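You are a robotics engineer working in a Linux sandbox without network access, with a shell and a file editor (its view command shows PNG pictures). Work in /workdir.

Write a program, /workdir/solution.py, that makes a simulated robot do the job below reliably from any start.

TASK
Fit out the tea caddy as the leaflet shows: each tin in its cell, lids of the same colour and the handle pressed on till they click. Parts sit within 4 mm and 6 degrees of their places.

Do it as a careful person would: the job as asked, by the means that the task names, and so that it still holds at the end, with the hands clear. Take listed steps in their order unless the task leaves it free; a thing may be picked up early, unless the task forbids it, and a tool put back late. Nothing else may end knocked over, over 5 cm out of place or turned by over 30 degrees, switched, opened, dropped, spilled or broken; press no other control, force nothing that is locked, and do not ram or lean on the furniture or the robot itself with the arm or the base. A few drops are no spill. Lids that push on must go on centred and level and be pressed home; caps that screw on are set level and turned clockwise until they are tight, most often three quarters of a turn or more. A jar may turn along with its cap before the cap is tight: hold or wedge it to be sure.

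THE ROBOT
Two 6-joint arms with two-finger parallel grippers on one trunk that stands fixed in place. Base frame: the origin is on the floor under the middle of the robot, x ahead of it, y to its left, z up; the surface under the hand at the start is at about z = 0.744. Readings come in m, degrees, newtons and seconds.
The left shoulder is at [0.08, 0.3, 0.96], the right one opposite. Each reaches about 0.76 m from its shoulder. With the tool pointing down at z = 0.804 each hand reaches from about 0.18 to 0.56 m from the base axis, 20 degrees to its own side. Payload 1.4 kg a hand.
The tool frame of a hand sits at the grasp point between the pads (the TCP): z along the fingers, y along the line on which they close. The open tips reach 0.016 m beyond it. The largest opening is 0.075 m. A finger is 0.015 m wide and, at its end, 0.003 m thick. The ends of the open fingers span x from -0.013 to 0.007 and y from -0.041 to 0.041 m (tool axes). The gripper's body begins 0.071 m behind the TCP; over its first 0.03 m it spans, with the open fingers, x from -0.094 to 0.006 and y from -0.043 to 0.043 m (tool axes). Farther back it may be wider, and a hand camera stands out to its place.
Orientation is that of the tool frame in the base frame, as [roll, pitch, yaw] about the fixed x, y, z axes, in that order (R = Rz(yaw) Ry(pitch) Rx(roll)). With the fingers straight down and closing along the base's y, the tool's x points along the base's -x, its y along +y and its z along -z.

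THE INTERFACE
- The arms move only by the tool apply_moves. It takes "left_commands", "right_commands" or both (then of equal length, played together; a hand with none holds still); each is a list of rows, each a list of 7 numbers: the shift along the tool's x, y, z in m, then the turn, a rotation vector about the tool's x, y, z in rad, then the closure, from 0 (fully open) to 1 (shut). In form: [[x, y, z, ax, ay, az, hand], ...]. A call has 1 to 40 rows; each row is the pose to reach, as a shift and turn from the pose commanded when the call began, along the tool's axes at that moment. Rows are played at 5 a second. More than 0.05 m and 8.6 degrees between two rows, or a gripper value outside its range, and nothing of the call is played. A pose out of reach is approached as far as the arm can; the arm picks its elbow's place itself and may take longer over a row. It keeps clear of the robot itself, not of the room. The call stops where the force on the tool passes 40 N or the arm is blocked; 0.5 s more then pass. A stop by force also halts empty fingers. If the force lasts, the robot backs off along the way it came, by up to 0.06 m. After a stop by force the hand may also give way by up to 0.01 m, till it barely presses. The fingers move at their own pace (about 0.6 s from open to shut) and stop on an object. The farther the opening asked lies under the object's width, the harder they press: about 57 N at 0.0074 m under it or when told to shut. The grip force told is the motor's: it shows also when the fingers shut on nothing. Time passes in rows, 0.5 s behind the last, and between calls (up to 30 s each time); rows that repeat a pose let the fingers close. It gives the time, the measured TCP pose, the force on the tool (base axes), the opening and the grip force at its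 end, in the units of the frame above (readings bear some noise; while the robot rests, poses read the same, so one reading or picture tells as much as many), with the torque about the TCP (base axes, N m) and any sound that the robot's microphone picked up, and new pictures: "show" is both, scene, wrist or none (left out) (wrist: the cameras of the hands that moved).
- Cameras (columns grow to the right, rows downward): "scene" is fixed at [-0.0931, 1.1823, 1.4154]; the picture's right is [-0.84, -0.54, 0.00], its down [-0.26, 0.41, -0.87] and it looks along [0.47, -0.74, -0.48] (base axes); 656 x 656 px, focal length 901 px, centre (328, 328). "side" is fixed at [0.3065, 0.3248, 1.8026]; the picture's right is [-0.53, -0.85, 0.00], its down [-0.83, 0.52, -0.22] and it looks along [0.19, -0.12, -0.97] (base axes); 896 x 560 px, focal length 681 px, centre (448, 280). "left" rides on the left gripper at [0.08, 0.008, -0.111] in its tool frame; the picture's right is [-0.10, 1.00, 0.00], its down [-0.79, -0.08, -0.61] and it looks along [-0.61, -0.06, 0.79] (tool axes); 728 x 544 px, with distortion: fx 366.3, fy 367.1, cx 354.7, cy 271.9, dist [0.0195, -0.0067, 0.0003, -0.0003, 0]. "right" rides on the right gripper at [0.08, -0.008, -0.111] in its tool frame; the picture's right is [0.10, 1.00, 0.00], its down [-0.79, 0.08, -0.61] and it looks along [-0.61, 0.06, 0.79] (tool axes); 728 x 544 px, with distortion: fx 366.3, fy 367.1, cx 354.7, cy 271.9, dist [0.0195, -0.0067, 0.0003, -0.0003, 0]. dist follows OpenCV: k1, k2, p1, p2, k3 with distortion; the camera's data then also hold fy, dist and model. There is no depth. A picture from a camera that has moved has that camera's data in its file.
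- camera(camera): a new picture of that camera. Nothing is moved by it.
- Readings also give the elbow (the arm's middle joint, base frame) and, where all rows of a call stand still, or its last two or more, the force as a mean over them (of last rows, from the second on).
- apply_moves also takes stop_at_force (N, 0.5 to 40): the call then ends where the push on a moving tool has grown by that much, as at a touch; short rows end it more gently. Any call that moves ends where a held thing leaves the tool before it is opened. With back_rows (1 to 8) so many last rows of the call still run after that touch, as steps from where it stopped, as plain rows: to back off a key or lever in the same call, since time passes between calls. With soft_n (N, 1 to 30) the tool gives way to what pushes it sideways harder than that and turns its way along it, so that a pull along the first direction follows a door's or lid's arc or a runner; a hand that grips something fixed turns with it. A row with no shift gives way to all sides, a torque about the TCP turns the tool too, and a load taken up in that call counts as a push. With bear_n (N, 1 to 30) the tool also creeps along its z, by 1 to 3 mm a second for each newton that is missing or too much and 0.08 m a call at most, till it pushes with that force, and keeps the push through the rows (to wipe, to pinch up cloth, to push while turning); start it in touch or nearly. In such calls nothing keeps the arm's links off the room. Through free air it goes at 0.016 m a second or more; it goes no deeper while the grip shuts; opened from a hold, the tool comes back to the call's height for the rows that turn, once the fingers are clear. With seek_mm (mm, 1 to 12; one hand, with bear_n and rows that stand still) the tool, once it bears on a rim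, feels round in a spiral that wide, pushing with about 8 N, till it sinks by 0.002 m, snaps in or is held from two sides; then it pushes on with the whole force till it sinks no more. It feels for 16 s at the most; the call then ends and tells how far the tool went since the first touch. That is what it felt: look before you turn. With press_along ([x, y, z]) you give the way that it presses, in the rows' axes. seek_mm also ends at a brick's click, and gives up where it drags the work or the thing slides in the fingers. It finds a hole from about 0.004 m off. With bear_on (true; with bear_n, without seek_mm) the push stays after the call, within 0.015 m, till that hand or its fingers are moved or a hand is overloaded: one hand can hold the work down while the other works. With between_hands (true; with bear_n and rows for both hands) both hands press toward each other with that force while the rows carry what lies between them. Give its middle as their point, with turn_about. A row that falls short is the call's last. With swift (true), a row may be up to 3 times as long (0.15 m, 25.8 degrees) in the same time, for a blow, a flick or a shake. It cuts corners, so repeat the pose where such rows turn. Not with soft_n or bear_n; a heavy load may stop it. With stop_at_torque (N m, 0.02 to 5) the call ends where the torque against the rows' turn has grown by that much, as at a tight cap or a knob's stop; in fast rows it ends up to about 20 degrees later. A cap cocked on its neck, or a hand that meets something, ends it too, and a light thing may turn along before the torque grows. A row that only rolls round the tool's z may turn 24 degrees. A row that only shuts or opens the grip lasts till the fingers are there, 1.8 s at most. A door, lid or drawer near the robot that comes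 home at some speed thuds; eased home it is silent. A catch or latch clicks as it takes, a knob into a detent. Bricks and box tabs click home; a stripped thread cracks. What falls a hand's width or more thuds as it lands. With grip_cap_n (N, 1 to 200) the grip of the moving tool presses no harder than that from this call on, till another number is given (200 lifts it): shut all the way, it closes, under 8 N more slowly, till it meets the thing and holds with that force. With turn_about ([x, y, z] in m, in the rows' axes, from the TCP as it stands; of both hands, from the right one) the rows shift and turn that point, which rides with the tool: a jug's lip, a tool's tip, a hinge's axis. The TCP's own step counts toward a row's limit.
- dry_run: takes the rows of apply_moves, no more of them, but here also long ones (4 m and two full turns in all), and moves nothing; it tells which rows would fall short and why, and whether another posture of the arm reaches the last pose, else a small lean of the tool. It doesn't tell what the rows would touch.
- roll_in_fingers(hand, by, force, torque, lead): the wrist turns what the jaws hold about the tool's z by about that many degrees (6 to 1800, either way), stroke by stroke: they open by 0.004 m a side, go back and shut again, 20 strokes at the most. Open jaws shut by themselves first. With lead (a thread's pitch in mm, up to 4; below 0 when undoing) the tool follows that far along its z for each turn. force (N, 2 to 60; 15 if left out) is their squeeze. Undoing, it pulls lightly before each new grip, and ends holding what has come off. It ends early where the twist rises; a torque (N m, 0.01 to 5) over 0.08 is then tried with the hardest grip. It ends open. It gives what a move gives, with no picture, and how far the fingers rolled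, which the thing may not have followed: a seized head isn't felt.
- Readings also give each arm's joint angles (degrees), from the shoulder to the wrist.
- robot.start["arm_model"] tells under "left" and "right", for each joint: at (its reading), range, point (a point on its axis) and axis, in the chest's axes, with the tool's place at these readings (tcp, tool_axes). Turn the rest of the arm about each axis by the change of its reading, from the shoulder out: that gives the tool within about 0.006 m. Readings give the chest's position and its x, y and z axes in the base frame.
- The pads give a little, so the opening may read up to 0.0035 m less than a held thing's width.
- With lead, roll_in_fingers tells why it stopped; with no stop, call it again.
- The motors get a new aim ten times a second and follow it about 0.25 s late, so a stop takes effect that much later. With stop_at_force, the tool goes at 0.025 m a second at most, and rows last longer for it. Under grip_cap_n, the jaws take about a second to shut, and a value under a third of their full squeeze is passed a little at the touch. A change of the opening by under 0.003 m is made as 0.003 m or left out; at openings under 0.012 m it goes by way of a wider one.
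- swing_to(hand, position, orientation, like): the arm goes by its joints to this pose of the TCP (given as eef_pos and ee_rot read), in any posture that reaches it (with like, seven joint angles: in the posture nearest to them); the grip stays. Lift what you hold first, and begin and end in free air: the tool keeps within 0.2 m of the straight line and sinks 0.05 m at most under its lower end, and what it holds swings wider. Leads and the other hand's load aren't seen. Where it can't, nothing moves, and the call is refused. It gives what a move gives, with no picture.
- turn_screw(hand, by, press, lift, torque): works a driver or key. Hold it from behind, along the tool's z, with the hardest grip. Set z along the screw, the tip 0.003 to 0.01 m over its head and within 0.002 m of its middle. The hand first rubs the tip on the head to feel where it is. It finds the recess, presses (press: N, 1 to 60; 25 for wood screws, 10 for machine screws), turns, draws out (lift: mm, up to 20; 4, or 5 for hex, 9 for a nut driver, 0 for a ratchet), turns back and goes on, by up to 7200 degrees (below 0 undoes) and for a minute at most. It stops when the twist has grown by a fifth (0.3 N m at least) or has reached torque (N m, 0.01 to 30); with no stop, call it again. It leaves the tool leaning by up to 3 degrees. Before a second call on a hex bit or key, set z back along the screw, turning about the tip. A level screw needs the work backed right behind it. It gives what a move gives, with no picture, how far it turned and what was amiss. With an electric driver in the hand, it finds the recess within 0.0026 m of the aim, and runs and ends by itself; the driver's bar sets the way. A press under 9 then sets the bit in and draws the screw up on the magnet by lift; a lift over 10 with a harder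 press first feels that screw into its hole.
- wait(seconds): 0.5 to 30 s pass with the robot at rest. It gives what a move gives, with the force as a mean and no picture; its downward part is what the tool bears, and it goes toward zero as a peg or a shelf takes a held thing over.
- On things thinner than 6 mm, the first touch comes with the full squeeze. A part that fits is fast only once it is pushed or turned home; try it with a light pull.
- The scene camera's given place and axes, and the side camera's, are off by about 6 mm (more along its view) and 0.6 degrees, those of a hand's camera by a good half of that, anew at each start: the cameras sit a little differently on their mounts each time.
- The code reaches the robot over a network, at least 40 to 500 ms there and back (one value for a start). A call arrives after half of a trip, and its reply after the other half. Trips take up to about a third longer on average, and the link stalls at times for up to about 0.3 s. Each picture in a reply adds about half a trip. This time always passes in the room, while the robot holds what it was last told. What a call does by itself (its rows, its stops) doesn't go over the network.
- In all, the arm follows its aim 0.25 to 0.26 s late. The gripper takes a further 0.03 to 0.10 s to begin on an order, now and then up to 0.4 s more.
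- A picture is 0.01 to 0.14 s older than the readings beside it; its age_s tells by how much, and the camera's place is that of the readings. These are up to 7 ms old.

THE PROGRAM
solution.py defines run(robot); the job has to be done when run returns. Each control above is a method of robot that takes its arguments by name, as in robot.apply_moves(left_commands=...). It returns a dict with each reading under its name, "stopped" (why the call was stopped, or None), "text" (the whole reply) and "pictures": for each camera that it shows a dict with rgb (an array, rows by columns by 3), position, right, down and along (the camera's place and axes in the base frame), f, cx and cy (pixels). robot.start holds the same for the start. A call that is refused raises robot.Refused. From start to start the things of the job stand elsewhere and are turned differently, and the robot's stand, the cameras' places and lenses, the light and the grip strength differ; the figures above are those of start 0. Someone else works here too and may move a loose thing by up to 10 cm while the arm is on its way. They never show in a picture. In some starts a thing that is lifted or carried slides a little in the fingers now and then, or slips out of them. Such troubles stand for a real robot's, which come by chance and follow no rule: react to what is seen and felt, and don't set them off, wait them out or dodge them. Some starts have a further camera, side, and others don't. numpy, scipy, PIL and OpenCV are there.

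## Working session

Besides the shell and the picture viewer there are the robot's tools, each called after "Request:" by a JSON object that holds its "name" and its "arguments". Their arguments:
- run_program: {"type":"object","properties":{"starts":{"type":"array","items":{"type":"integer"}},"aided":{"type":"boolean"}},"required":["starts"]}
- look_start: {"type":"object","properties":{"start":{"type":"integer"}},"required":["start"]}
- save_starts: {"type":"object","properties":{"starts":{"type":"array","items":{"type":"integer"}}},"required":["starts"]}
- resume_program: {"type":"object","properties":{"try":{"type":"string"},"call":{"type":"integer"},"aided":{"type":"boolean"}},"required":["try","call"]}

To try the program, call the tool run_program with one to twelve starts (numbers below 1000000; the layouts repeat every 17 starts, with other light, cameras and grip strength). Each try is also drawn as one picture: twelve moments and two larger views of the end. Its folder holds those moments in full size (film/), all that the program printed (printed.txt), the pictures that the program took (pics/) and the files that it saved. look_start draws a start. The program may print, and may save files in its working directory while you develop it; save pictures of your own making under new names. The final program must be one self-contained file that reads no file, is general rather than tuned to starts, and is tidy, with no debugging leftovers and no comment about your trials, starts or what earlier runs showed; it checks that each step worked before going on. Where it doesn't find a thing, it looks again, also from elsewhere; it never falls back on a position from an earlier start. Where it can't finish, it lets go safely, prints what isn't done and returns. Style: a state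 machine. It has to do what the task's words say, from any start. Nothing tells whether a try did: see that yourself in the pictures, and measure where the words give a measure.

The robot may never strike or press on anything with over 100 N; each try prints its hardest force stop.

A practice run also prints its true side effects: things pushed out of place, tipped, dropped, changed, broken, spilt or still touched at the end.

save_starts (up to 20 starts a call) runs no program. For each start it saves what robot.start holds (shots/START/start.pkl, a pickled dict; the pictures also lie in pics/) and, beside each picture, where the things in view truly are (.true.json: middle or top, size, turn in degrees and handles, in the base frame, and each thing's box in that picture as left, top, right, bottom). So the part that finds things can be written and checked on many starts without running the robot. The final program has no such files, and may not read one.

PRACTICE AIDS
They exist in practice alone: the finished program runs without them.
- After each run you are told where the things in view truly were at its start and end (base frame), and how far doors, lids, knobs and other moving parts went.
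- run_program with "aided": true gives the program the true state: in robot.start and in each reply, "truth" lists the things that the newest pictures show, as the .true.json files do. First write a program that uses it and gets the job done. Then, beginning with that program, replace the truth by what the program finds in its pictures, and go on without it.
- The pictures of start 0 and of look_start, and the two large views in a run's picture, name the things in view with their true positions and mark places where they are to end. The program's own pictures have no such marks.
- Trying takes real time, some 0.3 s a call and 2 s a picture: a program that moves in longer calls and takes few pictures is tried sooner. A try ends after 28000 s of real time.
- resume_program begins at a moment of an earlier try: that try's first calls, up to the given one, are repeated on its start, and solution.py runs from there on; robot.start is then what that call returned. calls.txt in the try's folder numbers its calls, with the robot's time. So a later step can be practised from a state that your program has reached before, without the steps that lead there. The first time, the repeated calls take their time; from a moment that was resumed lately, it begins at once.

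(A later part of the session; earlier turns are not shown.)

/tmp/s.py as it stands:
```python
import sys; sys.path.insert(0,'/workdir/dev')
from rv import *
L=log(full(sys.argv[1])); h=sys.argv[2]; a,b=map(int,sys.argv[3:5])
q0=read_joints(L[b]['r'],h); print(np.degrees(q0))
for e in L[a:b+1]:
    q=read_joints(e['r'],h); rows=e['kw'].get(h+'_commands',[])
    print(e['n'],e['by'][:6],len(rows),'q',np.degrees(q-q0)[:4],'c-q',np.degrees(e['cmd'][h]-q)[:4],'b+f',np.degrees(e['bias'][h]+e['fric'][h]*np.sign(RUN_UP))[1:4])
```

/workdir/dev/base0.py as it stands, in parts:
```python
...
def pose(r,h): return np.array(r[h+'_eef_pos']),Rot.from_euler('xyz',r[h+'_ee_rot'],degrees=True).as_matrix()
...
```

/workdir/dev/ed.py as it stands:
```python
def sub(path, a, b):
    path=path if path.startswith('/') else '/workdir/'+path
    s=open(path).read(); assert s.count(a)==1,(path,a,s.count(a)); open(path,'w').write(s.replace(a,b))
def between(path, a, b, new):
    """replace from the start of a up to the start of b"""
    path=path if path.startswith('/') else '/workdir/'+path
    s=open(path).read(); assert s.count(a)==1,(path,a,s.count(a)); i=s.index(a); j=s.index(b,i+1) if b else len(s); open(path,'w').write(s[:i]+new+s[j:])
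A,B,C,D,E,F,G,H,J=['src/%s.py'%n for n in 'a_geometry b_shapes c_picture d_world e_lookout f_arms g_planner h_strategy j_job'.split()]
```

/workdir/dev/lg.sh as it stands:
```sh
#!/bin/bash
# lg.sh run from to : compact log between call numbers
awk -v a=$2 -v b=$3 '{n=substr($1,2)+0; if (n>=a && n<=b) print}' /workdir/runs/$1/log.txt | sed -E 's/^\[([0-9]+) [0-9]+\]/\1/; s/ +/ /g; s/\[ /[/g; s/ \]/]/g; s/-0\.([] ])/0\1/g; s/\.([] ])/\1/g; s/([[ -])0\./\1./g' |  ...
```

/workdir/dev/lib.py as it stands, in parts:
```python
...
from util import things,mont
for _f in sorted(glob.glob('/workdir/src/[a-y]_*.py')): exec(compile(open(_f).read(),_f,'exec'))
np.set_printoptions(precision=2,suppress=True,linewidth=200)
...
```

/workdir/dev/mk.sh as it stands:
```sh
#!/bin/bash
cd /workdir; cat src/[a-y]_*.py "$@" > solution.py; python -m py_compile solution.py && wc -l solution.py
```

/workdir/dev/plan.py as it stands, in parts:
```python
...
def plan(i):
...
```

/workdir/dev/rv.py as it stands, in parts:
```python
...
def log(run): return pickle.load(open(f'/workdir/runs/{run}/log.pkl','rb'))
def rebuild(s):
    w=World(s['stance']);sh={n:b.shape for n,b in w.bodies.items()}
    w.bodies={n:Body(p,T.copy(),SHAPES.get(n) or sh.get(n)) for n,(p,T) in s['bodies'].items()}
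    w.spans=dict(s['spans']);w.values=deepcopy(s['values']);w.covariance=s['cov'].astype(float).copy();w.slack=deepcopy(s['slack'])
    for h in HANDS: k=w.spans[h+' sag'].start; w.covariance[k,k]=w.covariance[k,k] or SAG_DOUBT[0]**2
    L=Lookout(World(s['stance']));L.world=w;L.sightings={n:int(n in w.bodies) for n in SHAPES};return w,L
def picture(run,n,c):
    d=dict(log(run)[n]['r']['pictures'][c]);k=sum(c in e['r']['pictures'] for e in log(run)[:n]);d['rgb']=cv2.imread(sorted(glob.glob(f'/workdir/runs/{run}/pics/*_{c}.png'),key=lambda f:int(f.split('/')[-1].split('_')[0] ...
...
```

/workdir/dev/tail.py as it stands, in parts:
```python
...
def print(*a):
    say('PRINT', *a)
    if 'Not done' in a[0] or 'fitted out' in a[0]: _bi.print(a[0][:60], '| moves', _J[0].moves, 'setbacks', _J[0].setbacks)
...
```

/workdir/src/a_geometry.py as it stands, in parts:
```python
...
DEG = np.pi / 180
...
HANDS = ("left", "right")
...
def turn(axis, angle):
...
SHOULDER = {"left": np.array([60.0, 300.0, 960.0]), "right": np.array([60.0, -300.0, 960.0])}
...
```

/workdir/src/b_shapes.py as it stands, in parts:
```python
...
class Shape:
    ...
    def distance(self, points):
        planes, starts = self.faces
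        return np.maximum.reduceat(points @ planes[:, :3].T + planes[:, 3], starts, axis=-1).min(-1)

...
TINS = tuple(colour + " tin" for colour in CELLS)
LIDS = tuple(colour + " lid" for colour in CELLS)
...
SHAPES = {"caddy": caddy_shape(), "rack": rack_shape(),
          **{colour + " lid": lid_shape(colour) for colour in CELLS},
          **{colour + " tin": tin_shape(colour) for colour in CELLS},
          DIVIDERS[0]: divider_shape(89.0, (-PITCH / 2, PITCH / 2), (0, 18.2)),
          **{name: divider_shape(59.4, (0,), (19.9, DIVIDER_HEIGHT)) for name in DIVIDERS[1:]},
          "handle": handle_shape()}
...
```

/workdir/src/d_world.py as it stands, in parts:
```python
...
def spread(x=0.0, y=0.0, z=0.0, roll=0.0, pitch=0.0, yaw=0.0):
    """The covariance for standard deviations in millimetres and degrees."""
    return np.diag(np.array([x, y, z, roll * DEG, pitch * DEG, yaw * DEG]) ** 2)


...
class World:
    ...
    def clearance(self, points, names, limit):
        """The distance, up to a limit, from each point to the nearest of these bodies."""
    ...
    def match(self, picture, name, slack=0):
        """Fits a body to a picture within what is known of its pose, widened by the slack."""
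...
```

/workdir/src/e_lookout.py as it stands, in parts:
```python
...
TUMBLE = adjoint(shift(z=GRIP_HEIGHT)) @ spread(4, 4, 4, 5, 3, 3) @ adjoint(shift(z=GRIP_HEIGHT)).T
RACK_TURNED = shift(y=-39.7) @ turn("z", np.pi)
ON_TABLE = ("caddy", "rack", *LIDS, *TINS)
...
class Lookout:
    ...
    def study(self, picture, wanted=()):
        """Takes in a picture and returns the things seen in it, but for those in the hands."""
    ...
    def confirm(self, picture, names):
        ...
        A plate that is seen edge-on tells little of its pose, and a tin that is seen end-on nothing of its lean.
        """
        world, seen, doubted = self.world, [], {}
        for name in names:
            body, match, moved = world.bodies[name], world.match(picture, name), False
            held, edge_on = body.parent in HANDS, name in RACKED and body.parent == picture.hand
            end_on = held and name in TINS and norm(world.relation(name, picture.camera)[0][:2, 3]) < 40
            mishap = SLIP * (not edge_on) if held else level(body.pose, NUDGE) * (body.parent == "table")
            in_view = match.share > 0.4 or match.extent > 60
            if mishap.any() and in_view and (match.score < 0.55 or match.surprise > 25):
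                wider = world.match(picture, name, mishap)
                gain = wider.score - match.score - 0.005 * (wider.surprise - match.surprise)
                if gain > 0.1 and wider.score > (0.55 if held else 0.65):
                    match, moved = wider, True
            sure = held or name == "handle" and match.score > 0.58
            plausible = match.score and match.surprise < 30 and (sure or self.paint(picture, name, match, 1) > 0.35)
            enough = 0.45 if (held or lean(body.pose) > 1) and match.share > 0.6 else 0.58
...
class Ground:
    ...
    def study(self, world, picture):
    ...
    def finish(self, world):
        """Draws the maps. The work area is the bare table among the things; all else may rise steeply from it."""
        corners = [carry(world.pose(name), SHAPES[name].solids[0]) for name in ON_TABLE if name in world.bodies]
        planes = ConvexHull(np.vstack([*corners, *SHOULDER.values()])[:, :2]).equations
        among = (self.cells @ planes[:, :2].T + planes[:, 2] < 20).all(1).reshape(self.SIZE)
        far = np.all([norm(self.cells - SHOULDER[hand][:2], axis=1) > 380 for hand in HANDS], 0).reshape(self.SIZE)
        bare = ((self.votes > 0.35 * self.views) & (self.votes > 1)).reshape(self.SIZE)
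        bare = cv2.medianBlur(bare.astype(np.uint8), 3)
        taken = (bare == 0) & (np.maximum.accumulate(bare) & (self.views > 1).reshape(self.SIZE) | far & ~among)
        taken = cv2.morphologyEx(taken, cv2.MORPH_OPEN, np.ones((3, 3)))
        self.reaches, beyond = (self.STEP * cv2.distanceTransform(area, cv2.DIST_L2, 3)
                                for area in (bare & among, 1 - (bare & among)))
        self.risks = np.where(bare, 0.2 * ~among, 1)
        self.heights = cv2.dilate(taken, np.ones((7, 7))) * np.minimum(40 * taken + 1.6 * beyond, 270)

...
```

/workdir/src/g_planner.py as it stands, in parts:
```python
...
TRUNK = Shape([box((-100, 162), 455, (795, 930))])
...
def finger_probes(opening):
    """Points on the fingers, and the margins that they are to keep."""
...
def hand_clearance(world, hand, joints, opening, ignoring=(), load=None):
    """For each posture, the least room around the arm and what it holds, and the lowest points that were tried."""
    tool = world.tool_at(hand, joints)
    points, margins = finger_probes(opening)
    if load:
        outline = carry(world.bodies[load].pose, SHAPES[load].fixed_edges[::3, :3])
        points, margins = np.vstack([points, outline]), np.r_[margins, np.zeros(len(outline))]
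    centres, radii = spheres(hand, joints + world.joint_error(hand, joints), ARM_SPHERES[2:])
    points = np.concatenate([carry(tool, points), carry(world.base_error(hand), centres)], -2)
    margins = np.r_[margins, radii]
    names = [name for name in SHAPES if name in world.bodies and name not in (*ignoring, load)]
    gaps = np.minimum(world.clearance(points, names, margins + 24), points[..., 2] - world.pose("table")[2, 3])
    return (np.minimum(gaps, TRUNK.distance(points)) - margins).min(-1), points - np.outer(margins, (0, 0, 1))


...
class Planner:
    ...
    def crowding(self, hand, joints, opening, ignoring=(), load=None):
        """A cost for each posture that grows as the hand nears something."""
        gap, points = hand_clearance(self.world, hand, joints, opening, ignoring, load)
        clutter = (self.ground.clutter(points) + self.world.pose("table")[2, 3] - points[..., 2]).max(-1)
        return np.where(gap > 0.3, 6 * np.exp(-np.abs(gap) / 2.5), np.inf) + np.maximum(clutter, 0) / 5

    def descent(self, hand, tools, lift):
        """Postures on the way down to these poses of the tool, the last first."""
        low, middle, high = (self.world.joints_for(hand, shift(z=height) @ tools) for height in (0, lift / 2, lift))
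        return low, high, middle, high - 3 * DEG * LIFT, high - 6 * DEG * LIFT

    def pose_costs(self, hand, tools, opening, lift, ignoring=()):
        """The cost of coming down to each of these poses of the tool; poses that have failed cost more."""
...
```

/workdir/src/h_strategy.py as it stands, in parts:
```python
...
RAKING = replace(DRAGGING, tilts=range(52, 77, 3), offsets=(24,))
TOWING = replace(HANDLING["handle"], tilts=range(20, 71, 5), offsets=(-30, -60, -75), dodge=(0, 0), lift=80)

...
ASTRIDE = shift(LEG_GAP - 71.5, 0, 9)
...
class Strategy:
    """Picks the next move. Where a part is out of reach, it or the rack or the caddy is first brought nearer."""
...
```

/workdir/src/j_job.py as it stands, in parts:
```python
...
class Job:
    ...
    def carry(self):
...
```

Request:
{"name": "run_program", "arguments": {"starts": [49,202], "aided": true}}

```text
start 49: the program ran to its end; ended at 1905 s after 715 calls; force stops 0; side effects: none; picture: runs/047_start49/film.png
truly, at the start (base frame, m): tea caddy middle [0.629, -0.157, 0.759], turned 149.0 degrees; long divider middle [0.443, -0.432, 0.761], turned -127.0 degrees; short divider middle [0.379, -0.385, 0.761], turned -127.0 degrees; short divider middle [0.411, -0.409, 0.761], turned -127.0 degrees; green tea tin middle [0.818, -0.041, 0.773], turned 50.0 degrees; red tea tin middle [0.643, -0.006, 0.773], turned -146.0 degrees; yellow tea tin middle [0.693, 0.063, 0.773], turned 74.0 degrees; blue tea tin middle [0.504, -0.049, 0.773], turned 25.0 degrees; orange tea tin middle [0.456, 0.056, 0.773], turned 27.0 degrees; purple tea tin middle [0.594, 0.111, 0.773], turned 26.0 degrees; green tin lid middle [0.473, -0.217, 0.744], turned -129.0 degrees; red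 tin lid middle [0.512, 0.136, 0.744], turned 159.0 degrees; yellow tin lid middle [0.241, -0.42, 0.744], turned 57.0 degrees; blue tin lid middle [0.578, -0.431, 0.744], turned -24.0 degrees; orange tin lid middle [0.236, -0.308, 0.744], turned 44.0 degrees; purple tin lid middle [0.341, -0.238, 0.744], turned 99.0 degrees
truly, at the end (base frame, m): tea caddy middle [0.408, -0.157, 0.759], turned 136.0 degrees; long divider middle [0.408, -0.157, 0.762], turned 136.0 degrees; short divider middle [0.429, -0.177, 0.762], turned -134.0 degrees; short divider middle [0.387, -0.137, 0.762], turned -134.0 degrees; green tea tin middle [0.431, -0.222, 0.779], turned 113.0 degrees; red tea tin middle [0.388, -0.176, 0.779], turned 120.0 degrees; yellow tea tin middle [0.345, -0.14, 0.779], turned 29.0 degrees; blue tea tin middle [0.468, -0.176, 0.779], turned -163.0 degrees; orange tea tin middle [0.427, -0.135, 0.779], turned -28.0 degrees; purple tea tin middle [0.387, -0.095, 0.779], turned -37.0 degrees; green tin lid middle [0.431, -0.222, 0.813], turned -113.0 degrees; red tin lid middle [0.388, -0.176, 0.813], turned 65.0 degrees; yellow tin lid middle [0.345, -0.14, 0.813], turned -155.0 degrees; blue tin lid middle [0.468, -0.176, 0.813], turned -26.0 degrees; orange tin lid middle [0.427, -0.135, 0.813], turned -160.0 degrees; purple tin lid middle [0.387, -0.095, 0.813], turned -85.0 degrees
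The caddy is fitted out. | moves 28 setbacks 5

start 202: the program ran to its end; ended at 1690 s after 672 calls; force stops 0; side effects: none; picture: runs/047_start202/film.png
truly, at the start (base frame, m): tea caddy middle [0.629, -0.157, 0.757], turned 149.0 degrees; long divider middle [0.443, -0.432, 0.759], turned -127.0 degrees; short divider middle [0.379, -0.385, 0.759], turned -127.0 degrees; short divider middle [0.411, -0.409, 0.759], turned -127.0 degrees; green tea tin middle [0.818, -0.041, 0.77], turned 50.0 degrees; red tea tin middle [0.643, -0.006, 0.77], turned -146.0 degrees; yellow tea tin middle [0.693, 0.063, 0.77], turned 74.0 degrees; blue tea tin middle [0.504, -0.049, 0.77], turned 25.0 degrees; orange tea tin middle [0.456, 0.056, 0.77], turned 27.0 degrees; purple tea tin middle [0.594, 0.111, 0.77], turned 26.0 degrees; green tin lid middle [0.473, -0.217, 0.742], turned -129.0 degrees; red tin lid middle [0.512, 0.136, 0.742], turned 159.0 degrees; yellow tin lid middle [0.241, -0.42, 0.742], turned 57.0 degrees; blue tin lid middle [0.578, -0.431, 0.742], turned -24.0 degrees; orange tin lid middle [0.236, -0.308, 0.742], turned 44.0 degrees; purple tin lid middle [0.341, -0.238, 0.742], turned 99.0 degrees
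truly, at the end (base frame, m): tea caddy middle [0.485, -0.002, 0.757], turned 171.0 degrees; long divider middle [0.485, -0.002, 0.76], turned 171.0 degrees; short divider middle [0.514, -0.006, 0.76], turned -99.0 degrees; short divider middle [0.455, 0.003, 0.76], turned -99.0 degrees; green tea tin middle [0.537, -0.038, 0.776], turned 59.0 degrees; red tea tin middle [0.478, -0.031, 0.776], turned -64.0 degrees; yellow tea tin middle [0.422, -0.024, 0.776], turned 86.0 degrees; blue tea tin middle [0.545, 0.017, 0.776], turned 17.0 degrees; orange tea tin middle [0.487, 0.028, 0.776], turned -131.0 degrees; purple tea tin middle [0.43, 0.036, 0.776], turned -3.0 degrees; green tin lid middle [0.537, -0.038, 0.81], turned -98.0 degrees; red tin lid middle [0.478, -0.031, 0.81], turned 141.0 degrees; yellow tin lid middle [0.422, -0.024, 0.81], turned -102.0 degrees; blue tin lid middle [0.545, 0.017, 0.81], turned -42.0 degrees; orange tin lid middle [0.487, 0.028, 0.81], turned -145.0 degrees; purple tin lid middle [0.43, 0.036, 0.81], turned -130.0 degrees
The caddy is fitted out. | moves 24 setbacks 1
```

```bash
cd /workdir; for s in 49 202; do grep "==\|PRINT\|TOW" runs/047_start$s/log.txt | cut -c1-110 | sed 's/== MOVE//'; done; grep -A22 "TOW" runs/047_start49/log.txt | cut -c1-150 | head -50
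```

```text
[8 23]  blue tin right -> table cost 1.0 tilt 2 from [505. -50.] to [ 550. -280.]
[27 89]  caddy right -> table cost 0.4 tilt 20 from [ 630. -159.] to [450. -78.]
[49 134]  long divider right -> caddy cost 3.1 tilt 6 from [ 443. -434.] to [449. -80.]
[79 215]  first short divider right -> caddy cost 1.5 tilt 3 from [ 407. -408.] to [422. -69.]
[118 316]  second short divider right -> caddy cost 1.5 tilt 6 from [ 375. -384.] to [476. -90.]
[156 409]  red tin right -> caddy cost 1.6 tilt 44 from [645.  -7.] to [ 437. -108.]
[187 481]  yellow tin left -> caddy cost 2.4 tilt 56 from [694.  62.] to [382. -88.]
[222 572]  green lid right -> table cost 4.6 tilt 19 from [ 473. -219.] to [ 600. -200.]
[238 613]  caddy right -> table cost 0.4 tilt 20 from [448. -81.] to [ 407. -161.]
[256 651]  handle right -> green tin cost 4.1 tilt 60 from [ 472. -456.] to [764. -61.]
[266 688] TOW
[322 862]  green tin right -> caddy cost 1.9 tilt 50 from [706. -87.] to [ 431. -221.]
[351 935]  blue tin right -> caddy cost 0.3 tilt 2 from [ 551. -279.] to [ 472. -178.]
[375 987]  orange tin right -> caddy cost 0.6 tilt 16 from [456.  56.] to [ 429. -137.]
[407 1070]  purple tin left -> caddy cost 1.3 tilt 32 from [595. 111.] to [386. -96.]
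[434 1135]  blue lid right -> blue tin cost 2.8 tilt 6 from [ 579. -433.] to [ 470. -176.]
[447 1175] PRINT GRIP: the fingers missed the blue lid
[449 1179]  blue lid right -> blue tin cost 3.8 tilt 39 from [ 584. -432.] to [ 470. -176.]
[452 1190]  blue lid right -> blue tin cost 4.0 tilt 44 from [ 667. -420.] to [ 470. -176.]
[476 1249]  green lid right -> green tin cost 3.0 tilt 11 from [ 600. -200.] to [ 431. -222.]
[498 1302]  orange lid right -> orange tin cost 2.6 tilt 6 from [ 237. -309.] to [ 429. -135.]
[523 1369]  red lid left -> red tin cost 3.6 tilt 34 from [512. 136.] to [ 389. -178.]
[549 1438]  purple lid right -> purple tin cost 2.6 tilt 6 from [ 342. -240.] to [388. -97.]
[573 1502]  yellow lid right -> yellow tin cost 2.6 tilt 4 from [ 242. -422.] to [ 346. -141.]
[597 1566]  handle right -> caddy cost 0.5 tilt 3 from [ 472. -454.] to [ 409. -159.]
[616 1624] PRINT GRIP: the fingers missed the handle
[618 1628] PRINT RECOVER: the arm fell short
[620 1632]  handle right -> caddy cost 0.5 tilt 3 from [ 472. -454.] to [ 409. -159.]
[639 1688] PRINT GRIP: the fingers missed the handle
[641 1692]  handle right -> caddy cost 0.7 tilt 20 from [ 472. -454.] to [ 409. -159.]
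[659 1745] PRINT GRIP: the fingers missed the handle
[661 1749]  handle right -> caddy cost 1.0 tilt 20 from [ 472. -454.] to [ 409. -159.]
[715 1904] PRINT The caddy is fitted out.
[8 22]  blue tin right -> table cost 0.9 tilt 2 from [504. -50.] to [ 340. -150.]
[24 73]  caddy right -> table cost 0.4 tilt 20 from [ 630. -158.] to [450. -58.]
[49 126]  long divider right -> caddy cost 3.1 tilt 6 from [ 443. -434.] to [449. -59.]
[91 232]  first short divider right -> caddy cost 1.5 tilt 6 from [ 405. -408.] to [424. -42.]
[132 333]  second short divider right -> caddy cost 1.6 tilt 10 from [ 372. -384.] to [472. -74.]
[173 431]  red tin right -> caddy cost 1.6 tilt 44 from [644.  -6.] to [431. -84.]
[202 498]  yellow tin left -> caddy cost 2.4 tilt 56 from [694.  63.] to [381. -54.]
[235 579]  orange tin right -> table cost 1.6 tilt 20 from [455.  55.] to [ 570. -210.]
[251 622]  caddy left -> table cost 0.5 tilt 20 from [446. -58.] to [486.   1.]
[269 663]  handle right -> green tin cost 4.0 tilt 60 from [ 468. -455.] to [763. -60.]
[281 703] TOW
[355 912]  green tin right -> caddy cost 2.4 tilt 50 from [705. -88.] to [539. -40.]
[382 973]  blue tin right -> caddy cost 1.0 tilt 32 from [ 339. -149.] to [548.  20.]
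[405 1024]  orange tin right -> caddy cost 1.3 tilt 16 from [ 569. -210.] to [489.  28.]
[439 1114]  purple tin left -> caddy cost 1.1 tilt 32 from [594. 111.] to [431.  37.]
[466 1178]  blue lid right -> blue tin cost 3.4 tilt 29 from [ 578. -432.] to [545.  18.]
[493 1244]  green lid right -> green tin cost 3.1 tilt 24 from [ 473. -218.] to [538. -38.]
[514 1292]  orange lid right -> orange tin cost 3.2 tilt 16 from [ 235. -309.] to [487.  30.]
[538 1352]  red lid left -> red tin cost 3.1 tilt 24 from [511. 137.] to [481. -32.]
[567 1423]  purple lid right -> purple tin cost 2.6 tilt 6 from [ 341. -239.] to [430.  38.]
[595 1494]  yellow lid right -> yellow tin cost 2.6 tilt 4 from [ 240. -421.] to [423. -23.]
[602 1513] PRINT GRIP: the arm fell short
[604 1516]  yellow lid right -> yellow tin cost 2.6 tilt 4 from [ 240. -421.] to [423. -24.]
[627 1572]  handle right -> caddy cost 1.0 tilt 20 from [ 469. -454.] to [485.  -2.]
[672 1690] PRINT The caddy is fitted out.
[266 688] TOW
[271 708]   settle 5 3 [ 3.3  0.6  2.1 -0.2 -0.3 -0. ]
[272 709]   look lr grT ha 3 
[273 714]   go [ 6.   0.1  7.9  0.  -0.6 -0.1] [-5.6 -0.1 -6.  -5.6  0.1 -9.9] lean [ 1.1 -0. ]
[274 718]   settle 1 3 [ 2.4  0.1  3.1  0.  -0.4 -0.1]
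[275 724]   go [ 5.9 -0.1  7.8  0.  -0.7 -0.1] [-45.5   0.   -5.6 -45.6   0.3 -10. ] lean [ 1.2 -0. ]
[276 725]   look lr grT ha 4 [-13.5   1.   -4.4 -13.6  -2.   -9. ] lean [1.3 0.1]
[277 728]   go [ 5.2 -1.7  4.3 -0.  -0.5 -0.2] [-5.   1.5 -2.6 -5.   2.2 -6. ] lean [ 1.  -0.1]
[279 734]   settle 2 3 [ 1.8 -1.8  0.9 -0.  -0.1 -0.2]
[280 738]   go [ 6.2 -1.   6.  -0.  -0.6 -0.1] [-45.9   1.1  -4.2 -45.9   1.3  -8. ] lean [ 1.1 -0.1]
[281 740]   look lr grT ha 4 [-13.1   5.7  -3.5 -13.2   1.9  -7.3] lean [ 1.1 -0.1]
[282 742]   go [ 1.7  0.   1.9  0.1 -0.2 -0.2] [-1.6 -0.2 -1.3 -1.6  0.3 -2.4] lean [0.3 0.1]
[282 742]   settle 0 3 [ 1.7  0.   1.9  0.1 -0.2 -0.2]
[283 746]   go [ 4.4 -1.   4.7  0.1 -0.5 -0. ] [-44.2   1.2  -2.9 -44.2   1.3  -6.5] lean [1.  0.1]
[284 747]   look lr grT ha 4 [-12.9   1.8  -5.  -12.9   1.7  -4.6] lean [-0.1  0.2]
[285 750]   go [ 1.5 -2.   1.3  0.  -0.1 -0.2] [-1.3  1.8 -1.  -1.3  2.3 -1.7] lean [0.2 0. ]
[285 750]   settle 0 3 [ 1.5 -2.   1.3  0.  -0.1 -0.2]
[286 754]   go [ 4.3 -1.5  4.7 -0.2 -0.4 -0.2] [-44.    1.5  -3.4 -44.    2.1  -6.1] lean [ 0.8 -0.3]
[287 755]   look lr grT ha 4 [-12.6   3.4  -3.  -12.6   2.1  -5.6] lean [ 0.7 -0.3]
[288 759]   go [ 1.  -0.5  0.4 -0.  -0.1  0. ] 
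[288 759] CARRY
[292 781]   look lr ca ra ha 12 
[292 781] CARRY
```

```bash
cd /workdir; dev/lg.sh 047_start49 292 322 150; echo; dev/lg.sh 047_start49 434 452 150; echo; dev/lg.sh 047_start49 597 680 150
```

```text
292 look lr ca ra ha 12 
292 CARRY
295 look lr ca ra ha 11 
295 ENTER
299 settle 4 3 [-2.6 1.4 .3 .9 .2 -1.2]
305 settle 6 .40 [-2.6 -.2 -4.4 .3 .3 -.2]
306 look lr ca ra ha 11 [-.8 -1.7 17.8 -.9 -.7 15.6] lean [.6 .3]
309 settle 3 .40 [-2.4 .3 -4.2 .3 .4 -.3]
310 look lr ca ra ha 11 [-.7 -3 18 -.8 -1.9 15.6] lean [.7 .8]
312 settle 2 .40 [-2.7 .4 -5.3 .3 .3 -.3]
313 look lr ca ra ha 11 [-.7 -3.1 19.4 -.7 -1.9 17.1] lean [.6 .4]
313 settle 0 .40 [-3 .4 -5.5 .3 .3 -.3]
314 dip [-.3 .5 8.9 -.3 1.7 7.1] lean [.5 -.7]
315 look lr ca ra ha 10 [-1.1 -.9 6.1 -1.1 .2 3.3] lean [.8 -.8]
315 LOWER
316 go [-1.7 -.3 -3.7 0 .1 -.1] [.1 -1.7 -.2 .1 -1.2 -.5] lean [.1 .2]
317 look lr ca ra ha 9 [.7 .4 .7 .7 .3 .4] lean [.1 .2]
317 PRESS
318 push [0 0 -4] felt [-1.3, 4.2, 5.5] [.3 -.1 -.2 .3 -.4 -.9] lean [.2 .2]
318 RELEASE
319 push [0 0 0] felt [-1.9, 2.2, .3] [.6 .4 .5 .6 .2 0] lean [.1 .1]
320 fingers 36 36.20 .10
321 go [-.1 -1.9 .3 0 .3 -.2] [0 0 0 0 0 0] lean [0 0]
321 CHECK
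322 look rl ca ra ha 13 [.2 .1 .5 .2 -.5 .5] lean [0 .1]
322 == MOVE green tin right -> caddy cost 1.9 tilt 50 from [706 -87] to [431 -221]
322 REACH

434 look lr ca ra puT 16 [1 1.2 0] lean [0 .1]
434 == MOVE blue lid right -> blue tin cost 2.8 tilt 6 from [579 -433] to [470 -176]
434 REACH
438 look r ra blL 3 
438 GRIP
442 settle 4 2 [.3 -1.1 1.2 -.3 -.1 .3]
443 go [4.4 -.9 -1.5 -.3 -.5 .3] 
446 settle 3 1.50 [-1.6 -1.3 -1.6 -.3 .1 .3]
447 fingers .00 .00 41.00
447 PRINT GRIP: the fingers missed the blue lid
447 RECOVER
448 fingers 56 55.40 .00
449 go [-.5 -.2 -2.8 0 .1 0] 
449 == MOVE blue lid right -> blue tin cost 3.8 tilt 39 from [584 -432] to [470 -176]
449 REACH
452 look r ca ra blL 5 
452 == MOVE blue lid right -> blue tin cost 4.0 tilt 44 from [667 -420] to [470 -176]
452 REACH

597 look rl ca yeL yeT 9 [.1 .2 .2] lean [0 0]
597 == MOVE handle right -> caddy cost .5 tilt 3 from [472 -454] to [409 -159]
597 REACH
600 look r ca 3 
602 look lrs ca ra 9 
603 GRIP
605 settle 2 2 [.2 -.8 1.4 -.1 .1 0]
606 go [-1.4 -.1 -16.1 0 .4 0] 
615 settle 9 1.50 [-1.5 -.2 -16.3 .5 .6 -.2]
616 fingers .00 .00 44.80
616 PRINT GRIP: the fingers missed the handle
616 RECOVER
617 REPLY None ["right hand out of reach, approached as far as the arm can: row 1 (row 1: the arm can't take that pose from this posture; short by .0 
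618 PRINT RECOVER: the arm fell short
618 RECOVER
619 fingers 36.00 36.00 .10
620 go [-2 -.2 3.7 0 .2 0] 
620 == MOVE handle right -> caddy cost .5 tilt 3 from [472 -454] to [409 -159]
620 REACH
623 look r ra 1 
623 GRIP
628 settle 5 2 [-.3 -1.8 3 .1 0 -.7]
629 go [-1.6 -1.4 -15.7 -.8 0 .1] 
638 settle 9 1.50 [-1.4 -2.8 -16.2 -1.3 .5 .3]
639 fingers .00 .00 43.60
639 PRINT GRIP: the fingers missed the handle
639 RECOVER
640 fingers 36 35.80 .10
641 go [4.1 -.6 9.9 -.1 -.4 0] 
641 == MOVE handle right -> caddy cost .7 tilt 20 from [472 -454] to [409 -159]
641 REACH
644 look r ca ra 7 
644 GRIP
648 settle 4 2 [.9 -1.1 2.9 -.1 -.2 0]
649 go [-.4 0 -15.2 -.2 .3 .2] 
658 settle 9 1.50 [-.4 -.7 -15.4 -.3 .5 1.2]
659 fingers .00 .00 43.00
659 PRINT GRIP: the fingers missed the handle
659 RECOVER
660 fingers 36 35.80 .20
661 go [4.4 0 9.9 0 -.4 0] 
661 == MOVE handle right -> caddy cost 1.0 tilt 20 from [472 -454] to [409 -159]
661 REACH
664 look r ra ha 2 
664 GRIP
671 settle 7 2 [2.2 1.6 2.9 .2 -.2 .4]
672 go [1.5 .9 3.5 .1 -.2 .3] 
674 settle 2 1.50 [.6 .9 1.6 .1 -.1 .3]
675 fingers .00 18.40 57.60
675 LIFT
676 go [3.9 -.3 7.3 0 -.5 0] 
676 CARRY
680 look lr ca ra ha 13 [7.5 .2 26.8 7.5 .9 31.7] lean [-1.4 -.4]
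680 ENTER
```

```bash
cd /workdir/dev; export OMP_NUM_THREADS=1; python rv.py 47_49:438:r 47_49:600:r 47_49:623:r 47_49:664:r | cut -c1-300
```

```text
47_49:438:r ra .41/.31/27/1.0; blli .11/1.00/0/.8; ha .45/.39/7/1.0
47_49:600:r ca .84/.34/5/1.0; ra .57/.57/3/1.0; grli .56/.53/3/1.0; reli .64/.89/1/1.0; yeli .57/.84/2/.9; orli .51/.38/1/1.0; puli .69/.78/3/.9; grti .77/.19/1/.7; reti .87/.22/2/.7; yeti .84/.20/3/1.0; ha .33/.69/18/.3
47_49:623:r ra .90/.36/4/1.0; ha .18/.78/2/.3
47_49:664:r ra .84/.48/10/1.0; ha .69/.59/2/.8
```

View /workdir/v/a.png

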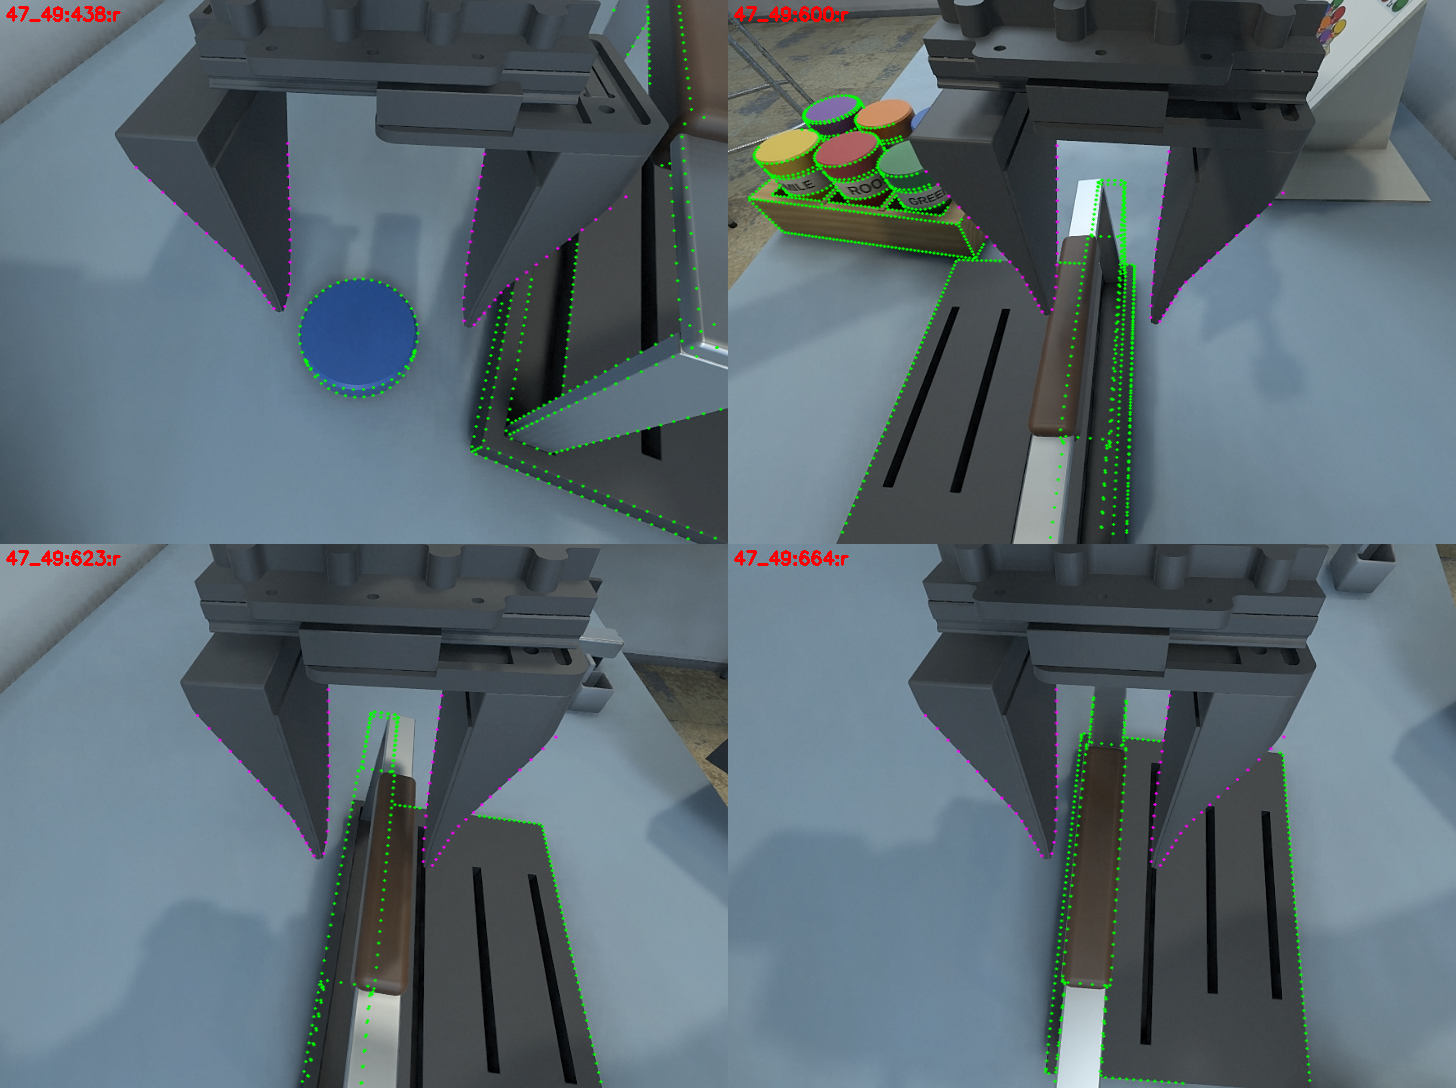

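```bash
cd /workdir/dev; export OMP_NUM_THREADS=1; sed -n '1,/^def painted/p' ../src/e_lookout.py | head -30; grep -n "def spread" -A4 ../src/*.py; python - <<'E'
from ed import *
sub(E,'''            in_view = match.share > 0.4''','''            mishap += ROCKING * ((name, body.parent) == ("handle", "rack"))
            in_view = match.share > 0.4''')
sub(E,'''RACK_TURNED = ''','''ROCKING = spread(1, 1, roll=5)
RACK_TURNED = ''')
E
cat > t.py <<'E'
from rv import *
run='047_start49'
for n in (452,592,597,600,602,623,644,664):
    e=next(e for e in log(run)[n:] if 'world' in e);w,L=rebuild(e['world'])
    for c in e['r']['pictures']:
        seen=L.study(picture(run,e['n'],c));print(e['n'],c,'handle' in seen,(w.bodies['handle'].pose[:3,3]),w.bodies['handle'].pose[:2,2]/DEG)
E
python t.py
```

```text
# ---------------------------------------------------------------- finding things

MOUNT_DOUBT, FIXED_CAMERA_DOUBT = spread(2.5, 2.5, 3, 0.35, 0.35, 0.35), spread(6, 6, 10, 0.6, 0.6, 0.6)
TABLE_HEIGHT, TABLE_DOUBT = 742.0, spread(z=8)
SLOT_PLAY, SEATED = spread(0.7, 0.4, 0.1, 1.2, 0.05, 0.3), spread(0, 0, 0.3, 0.3, 0.3, 0.3)
NUDGE, SLIP = spread(4, 4, yaw=2.5), spread(4, 0.2, 4, 0.5, 6, 0.5)
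END_ON = adjoint(shift(z=TIN_HEIGHT)) @ spread(pitch=20) @ adjoint(shift(z=TIN_HEIGHT)).T
TUMBLE = adjoint(shift(z=GRIP_HEIGHT)) @ spread(4, 4, 4, 5, 3, 3) @ adjoint(shift(z=GRIP_HEIGHT)).T
RACK_TURNED = shift(y=-39.7) @ turn("z", np.pi)
ON_TABLE = ("caddy", "rack", *LIDS, *TINS)


def painted(picture, shape, poses, up=(0, 0, 1)):
../src/d_world.py:5:def spread(x=0.0, y=0.0, z=0.0, roll=0.0, pitch=0.0, yaw=0.0):
../src/d_world.py-6-    """The covariance for standard deviations in millimetres and degrees."""
../src/d_world.py-7-    return np.diag(np.array([x, y, z, roll * DEG, pitch * DEG, yaw * DEG]) ** 2)
../src/d_world.py-8-
../src/d_world.py-9-
452 right False [-0.56 39.9   5.51] [0.07 0.1 ]
597 right False [-0.27 39.92  5.49] [0.11 0.15]
597 left False [-0.27 39.92  5.49] [0.11 0.15]
597 right False [-0.27 39.92  5.49] [0.11 0.15]
597 left False [-0.27 39.92  5.49] [0.11 0.15]
600 right False [-0.27 39.92  5.49] [0.11 0.15]
602 scene True [ 0.4  40.57  5.51] [ 0.09 -6.48]
602 right True [-0.56 40.26  5.57] [ 0.16 -6.58]
602 left True [-0.6  40.27  5.56] [ 0.15 -6.56]
623 right True [-0.7  39.87  5.5 ] [ 0.08 -5.46]
644 right True [-0.36 40.02  5.49] [ 0.1  -5.34]
664 right True [-0.28 39.95  5.48] [0.11 0.15]
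```

```bash
cd /workdir/dev; export OMP_NUM_THREADS=1; cat > t.py <<'E'
from rv import *
run='047_start49';LG=log(run)
for n in range(436,462):
    e=next(e for e in LG[n::-1] if 'world' in e);w,L=rebuild(e['world']);r=LG[n]['r']
    T=LG[n]['poses']['right'];pts,m=finger_probes(r['right_width']*1e3)
    d=SHAPES['handle'].distance(carry(inv(LG[n]['poses']['handle'])@T,pts));k=d.argmin()
    print(n,LG[n]['by'],round(d[k],1),pts[k],round(m[k],1),r['right_contact_force'])
E
python t.py
```

```text
436 g 172.0 [-45.51 -18.89 -30.  ] 2.3 [-0.2, 0.7, -0.2]
437 travel 7.9 [  7. -61. -54.] 3.5 [2.3, 0.6, 3.1]
438 look 4.7 [  7. -61. -68.] 4.2 [-1.0, 0.3, -0.7]
439 settle 11.5 [  7. -61. -68.] 4.2 [-13.1, 3.9, 0.0]
440 settle 10.5 [  7. -61. -68.] 4.2 [-13.3, 5.8, 1.9]
441 settle 9.7 [  7. -61. -68.] 4.2 [-12.5, 4.8, 0.6]
442 settle 9.0 [  7. -61. -68.] 4.2 [-7.2, 3.3, 0.6]
443 go 10.4 [  7.  -60.8 -68. ] 4.2 [4.4, -3.0, 5.8]
444 settle 11.4 [  7. -61. -68.] 4.2 [-16.6, 6.2, 0.3]
445 settle 10.9 [  7. -61. -68.] 4.2 [-12.7, 6.0, 1.0]
446 settle 11.5 [  7.  -60.9 -68. ] 4.2 [-1.4, 0.0, 2.3]
447 g 27.8 [  7. -43. -66.] 4.1 [-8.5, 2.7, 2.1]
448 g 9.6 [  7.  -52.7 -68. ] 4.2 [-9.0, 2.7, 1.7]
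449 go 8.5 [  7.  -52.8 -54. ] 3.5 [-1.1, 0.1, -4.3]
450 g 8.3 [  7.  -52.8 -54. ] 3.5 [0.2, 0.7, -0.6]
451 travel 0.7 [-44.5  60.8 -54. ] 3.5 [-4.4, 3.7, 1.8]
452 look 2.3 [-44.5  60.8 -54. ] 3.5 [7.1, -4.1, 0.0]
453 g 2.3 [-44.5  60.8 -54. ] 3.5 [0.8, -0.1, 0.4]
454 travel 47.1 [  7.   60.8 -68. ] 4.2 [-2.4, 0.5, 2.5]
455 look 50.6 [  7.   60.8 -68. ] 4.2 [-10.9, 3.0, 0.5]
456 settle 46.0 [  7.   60.8 -68. ] 4.2 [-13.9, 3.5, 2.6]
457 settle 45.4 [  7.   60.8 -68. ] 4.2 [-14.2, 4.3, 2.1]
458 go 46.4 [  7.   60.8 -68. ] 4.2 [-9.1, 2.9, 3.3]
459 g 54.8 [  7.  43. -84.] 5.0 [-8.3, 2.0, 3.7]
460 go 56.8 [  7.  43. -84.] 5.0 [1.4, -0.2, -4.4]
461 travel 110.3 [-96.  -49.9 -54. ] 3.5 [0.3, -0.2, 4.4]
```

```bash
cd /workdir/dev; export OMP_NUM_THREADS=1; V="0 1 69 2 36 70 3 4 5 22 6 23 7 8 42 9 43 10 27 28 12 29 13 30 14 15 16"
mv ../src ../src_new; cp -r ../src_043 ../src; python plan.py $V > /tmp/plan_old.txt; rm -r ../src; mv ../src_new ../src; cut -c1-200 /tmp/plan_old.txt
```

```text
multiprocessing.pool.RemoteTraceback: 
"""
Traceback (most recent call last):
  File "/workdir/dev/plan.py", line 30, in plan
    if m.handling is TOWING:
                     ^^^^^^
NameError: name 'TOWING' is not defined. Did you mean: 'SWING'?
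"""

The above exception was the direct cause of the following exception:

Traceback (most recent call last):
  File "/workdir/dev/plan.py", line 40, in <module>
    for r in p.imap(plan,[int(a) for a in sys.argv[1:]]): print(r,flush=True)
             ~~~~~~^^^^^^^^^^^^^^^^^^^^^^^^^^^^^^^^^^^^^
NameError: name 'TOWING' is not defined
```

```bash
cd /workdir/dev; export OMP_NUM_THREADS=1; grep -c TOWING ../src/h_strategy.py; sed -i "s/m.handling is TOWING/m.handling is globals().get('TOWING')/" plan.py; sed -i "s#glob.glob('/workdir/src/\[a-y\]_\*.py')#glob.glob('/workdir/%s/[a-y]_*.py'%__import__('os').environ.get('SRC','src'))#" lib.py; sed -n 5p lib.py
V="0 1 69 2 36 70 3 4 5 22 6 23 7 8 42 9 43 10 27 28 12 29 13 30 14 15 16"
SRC=src_043 python plan.py $V > /tmp/plan_old.txt; wc -l /tmp/plan_old.txt
```

```text
3
for _f in sorted(glob.glob('/workdir/%s/[a-y]_*.py'%__import__('os').environ.get('SRC','src'))): exec(compile(open(_f).read(),_f,'exec'))
27 /tmp/plan_old.txt
```

```bash
cd /workdir/dev; export OMP_NUM_THREADS=1; python - <<'E'
from ed import *
sub(G,'''    gaps = np.minimum(world.clearance(points, names, margins + 24), points[..., 2] - world.pose("table")[2, 3])
    return (np.minimum(gaps, TRUNK.distance(points)) - margins).min(-1), points - np.outer(margins, (0, 0, 1))
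''','''    gaps = np.minimum(world.clearance(points, names, margins + 24), TRUNK.distance(points))
    if "table" not in ignoring:
        gaps = np.minimum(gaps, points[..., 2] - world.pose("table")[2, 3])
    return (gaps - margins).min(-1), points - np.outer(margins, (0, 0, 1))
''')
between(G,'''        """A cost for each posture that grows as the hand nears something."""''','''    def descent''','''        """A cost for each posture that grows as the hand nears the table, and as it nears anything else."""
        gap, points = hand_clearance(self.world, hand, joints, opening, ("table", *ignoring), load)
        heights = points[..., 2] - self.world.pose("table")[2, 3]
        gaps, clutter = np.array([gap, heights.min(-1)]), (self.ground.clutter(points) - heights).max(-1)
        return np.where(gaps > 0.3, 6 * np.exp(-np.abs(gaps) / 2.5), np.inf).sum(0) + np.maximum(clutter, 0) / 5

''')
E
grep -n "crowding(" ../src/*.py
V="0 1 69 2 36 70 3 4 5 22 6 23 7 8 42 9 43 10 27 28 12 29 13 30 14 15 16"
python plan.py $V > /tmp/plan_new.txt; diff <(sed 's/ [0-9]*s / /' /tmp/plan_old.txt) <(sed 's/ [0-9]*s / /' /tmp/plan_new.txt) | grep '^[<>]' | cut -c1-200
```

```text
../src/g_planner.py:74:    def crowding(self, hand, joints, opening, ignoring=(), load=None):
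../src/g_planner.py:93:                cost = posture_cost(joints[alive]) + self.crowding(hand, joints[alive], opening, ignoring)
../src/g_planner.py:158:        order = order[self.crowding(hand, joints[good][order], 10) < 0.004][:50]
< 2 [oT l10 d139] [caddy r40 d146] [bL r1 d241] [oL r19 d205] [yL r34 d64] [rack r50 d220]................ [rack r50 d220]
< 36 [oL r1 d174] [yL l6 d177] [rack r40 d160]................ [rack r40 d160]
< 70 [oT l26 d145] [caddy r0 d161] [bL r19 d333] [oL r24 d203] [yL r24 d59] [rack r55 d220]................ [rack r45 d190]
> 2 [oT l10 d139] [caddy r40 d146] [bL r1 d241] [oL r19 d205] [yL r34 d64] [rack r50 d230]................ [rack r50 d230]
> 36 [oL r1 d174] [yL l11 d177] [rack r40 d160]................ [rack r40 d160]
> 70 [oT l26 d145] [caddy r0 d161] [bL r19 d333] [oL r24 d203] [yL r24 d59] [rack r55 d230]................ [rack r45 d200]
< 6 [gL l1 d216] [caddy r20 d102] [yL r1 d166] [rack r15 d80].............. [bL~ r58 d20] [bL~ r55 d20] [bL~ r55 d89].. [rack r10 d80]
< 23 [caddy r10 d40] [rack r15 d20].............. [rack r10 d30] bL:r49(6). [rack r0 d50]
< 7 [oL r1 d169] [rack r15 d110] [bT l20 d80] lD:l40(7)..... [pL l4 d266] [caddy r30 d171].......... [rack r15 d110]
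> 6 [gL r1 d216] [caddy r20 d102] [yL r1 d172] [rack r15 d90].............. [bL~ r58 d48] [bL~ r52 d20] [bL~ r55 d95].. [rack r10 d90]
> 23 [caddy r10 d40] [rack r15 d20].............. [rack r10 d30] bL:r49(7). [rack r0 d50]
> 7 [oL r1 d169] [rack r15 d110] [bT l20 d80] lD:l40(7)..... [pL l9 d260] [caddy r30 d146].......... [rack r15 d110]
< 27 [caddy l20 d28]................
> 27 [caddy l20 d28]............ bL:r49(6)...
< 12 [bL r1 d134] [oL r1 d58] [rack r25 d130] lD:l50(6)............... [rack r25 d130]
> 12 [bL r1 d127] [oL r1 d58] [rack r25 d170] lD:l45(5)............... [rack r25 d170]
< 30 [caddy l10 d57] [yL r1 d429] [rack r20 d150].............. [oL~ r58 d116] [oL~ r52 d45] [oL~ r52 d36].. [rack r20 d150]
> 30 [caddy l10 d57] [yL r1 d429] [rack r20 d160].............. [oL~ r58 d55] [oL~ r52 d128] oL:r49(5). [rack r20 d160]
```

```bash
cd /workdir/dev; export OMP_NUM_THREADS=1; python - <<'E'
from ed import *
sub(E,"0.2 * ~among","0.3 * ~among")
sub(G,"def crowding(self, hand, joints, opening, ignoring=(), load=None):","def crowding(self, hand, joints, opening, ignoring=()):")
sub(G,'''("table", *ignoring), load)''','''("table", *ignoring))''')
E
cat > t.py <<'E'
from plan import *
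import st
old=Strategy.towing
def towing(self,name):
    m=old(self,name);print('towing',name,m and (m.name,m.cost))
    if not m:
        w,P,h=self.world,self.planner,TOWING;pose=w.pose(name)
        for hand in HANDS:
            print(hand,P.pose_costs(hand,w.pose('handle')@h.takes,40,80,{'caddy',*TINS,*LIDS}).min(0).reshape(-1,3).T.round(1))
            b=np.arctan2(*(pose[:3, 3] - SHOULDER[hand])[1::-1])
            print(P.pose_costs(hand,pose@turn('z',b)@ASTRIDE@h.grips,40,80,{'caddy',*TINS,*LIDS}).min(0).reshape(-1,3).T.round(1))
    return m
Strategy.towing=towing
print(plan(165))
E
python t.py
```

```text
towing blue tin None
left [[inf inf inf inf inf inf inf inf inf inf inf]
 [inf inf inf inf inf inf inf inf inf inf inf]
 [inf inf inf inf inf inf inf inf inf inf inf]]
[[inf inf inf inf inf inf inf 0.3 0.  0.  0. ]
 [inf inf inf inf inf inf 0.1 0.  0.  0.  0. ]
 [inf inf inf inf inf 0.2 0.  0.  0.  0.  0. ]]
right [[inf inf inf inf inf inf inf inf 3.7 1.1 0.5]
 [inf inf inf inf inf inf inf inf inf inf inf]
 [inf inf inf inf inf inf inf inf inf inf inf]]
[[inf inf inf inf inf inf inf inf inf inf inf]
 [inf inf inf inf inf inf inf inf inf 4.1 inf]
 [inf inf inf inf inf inf inf inf inf 0.2 inf]]
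165 25s [gL l24 d361] [yL l1 d128] [caddy l30 d171] [bL r34 d241] [oL r39 d172] [rack r45 d210]........ FAIL-bT.... bL:r34(6) [oL~ l52 d120].. [rack r45 d200]
```

```bash
cd /workdir/dev; export OMP_NUM_THREADS=1; python - <<'E'
from ed import *
sub(H,"tilts=range(20, 71, 5), offsets=(-30, -60, -75)","tilts=range(35, 81, 5), offsets=(-30, -60, -75)")
E
python plan.py 165 12 100 18; cd ..; dev/mk.sh dev/tail.py && python dev/fake.py 33 2>&1 | tail -1; rm -rf src_048; cp -r src src_048
```

```text
165 25s [gL l24 d361] [yL l1 d128] [caddy l30 d171] [bL r34 d241] [oL r39 d172] [rack r45 d210]........ FAIL-bT.... bL:r34(6) [oL~ l52 d120].. [rack r45 d200]
12 32s [bL r1 d134] [oL r1 d58] [rack r25 d140] lD:l50(6)............... [rack r25 d140]
100 26s [bT r14 d234] [caddy r20 d197]..... [gL r24 d127] [caddy r20 d89] [TOW gT r65 x-30 (4.3)].... bL:r14(7)......
18 21s [gL r1 d106] [caddy l40 d80]..... FAIL-gT........ [bL~ r52 d68] bL:l49(5).
2508 solution.py
[369 786] PRINT The caddy is fitted out.
```

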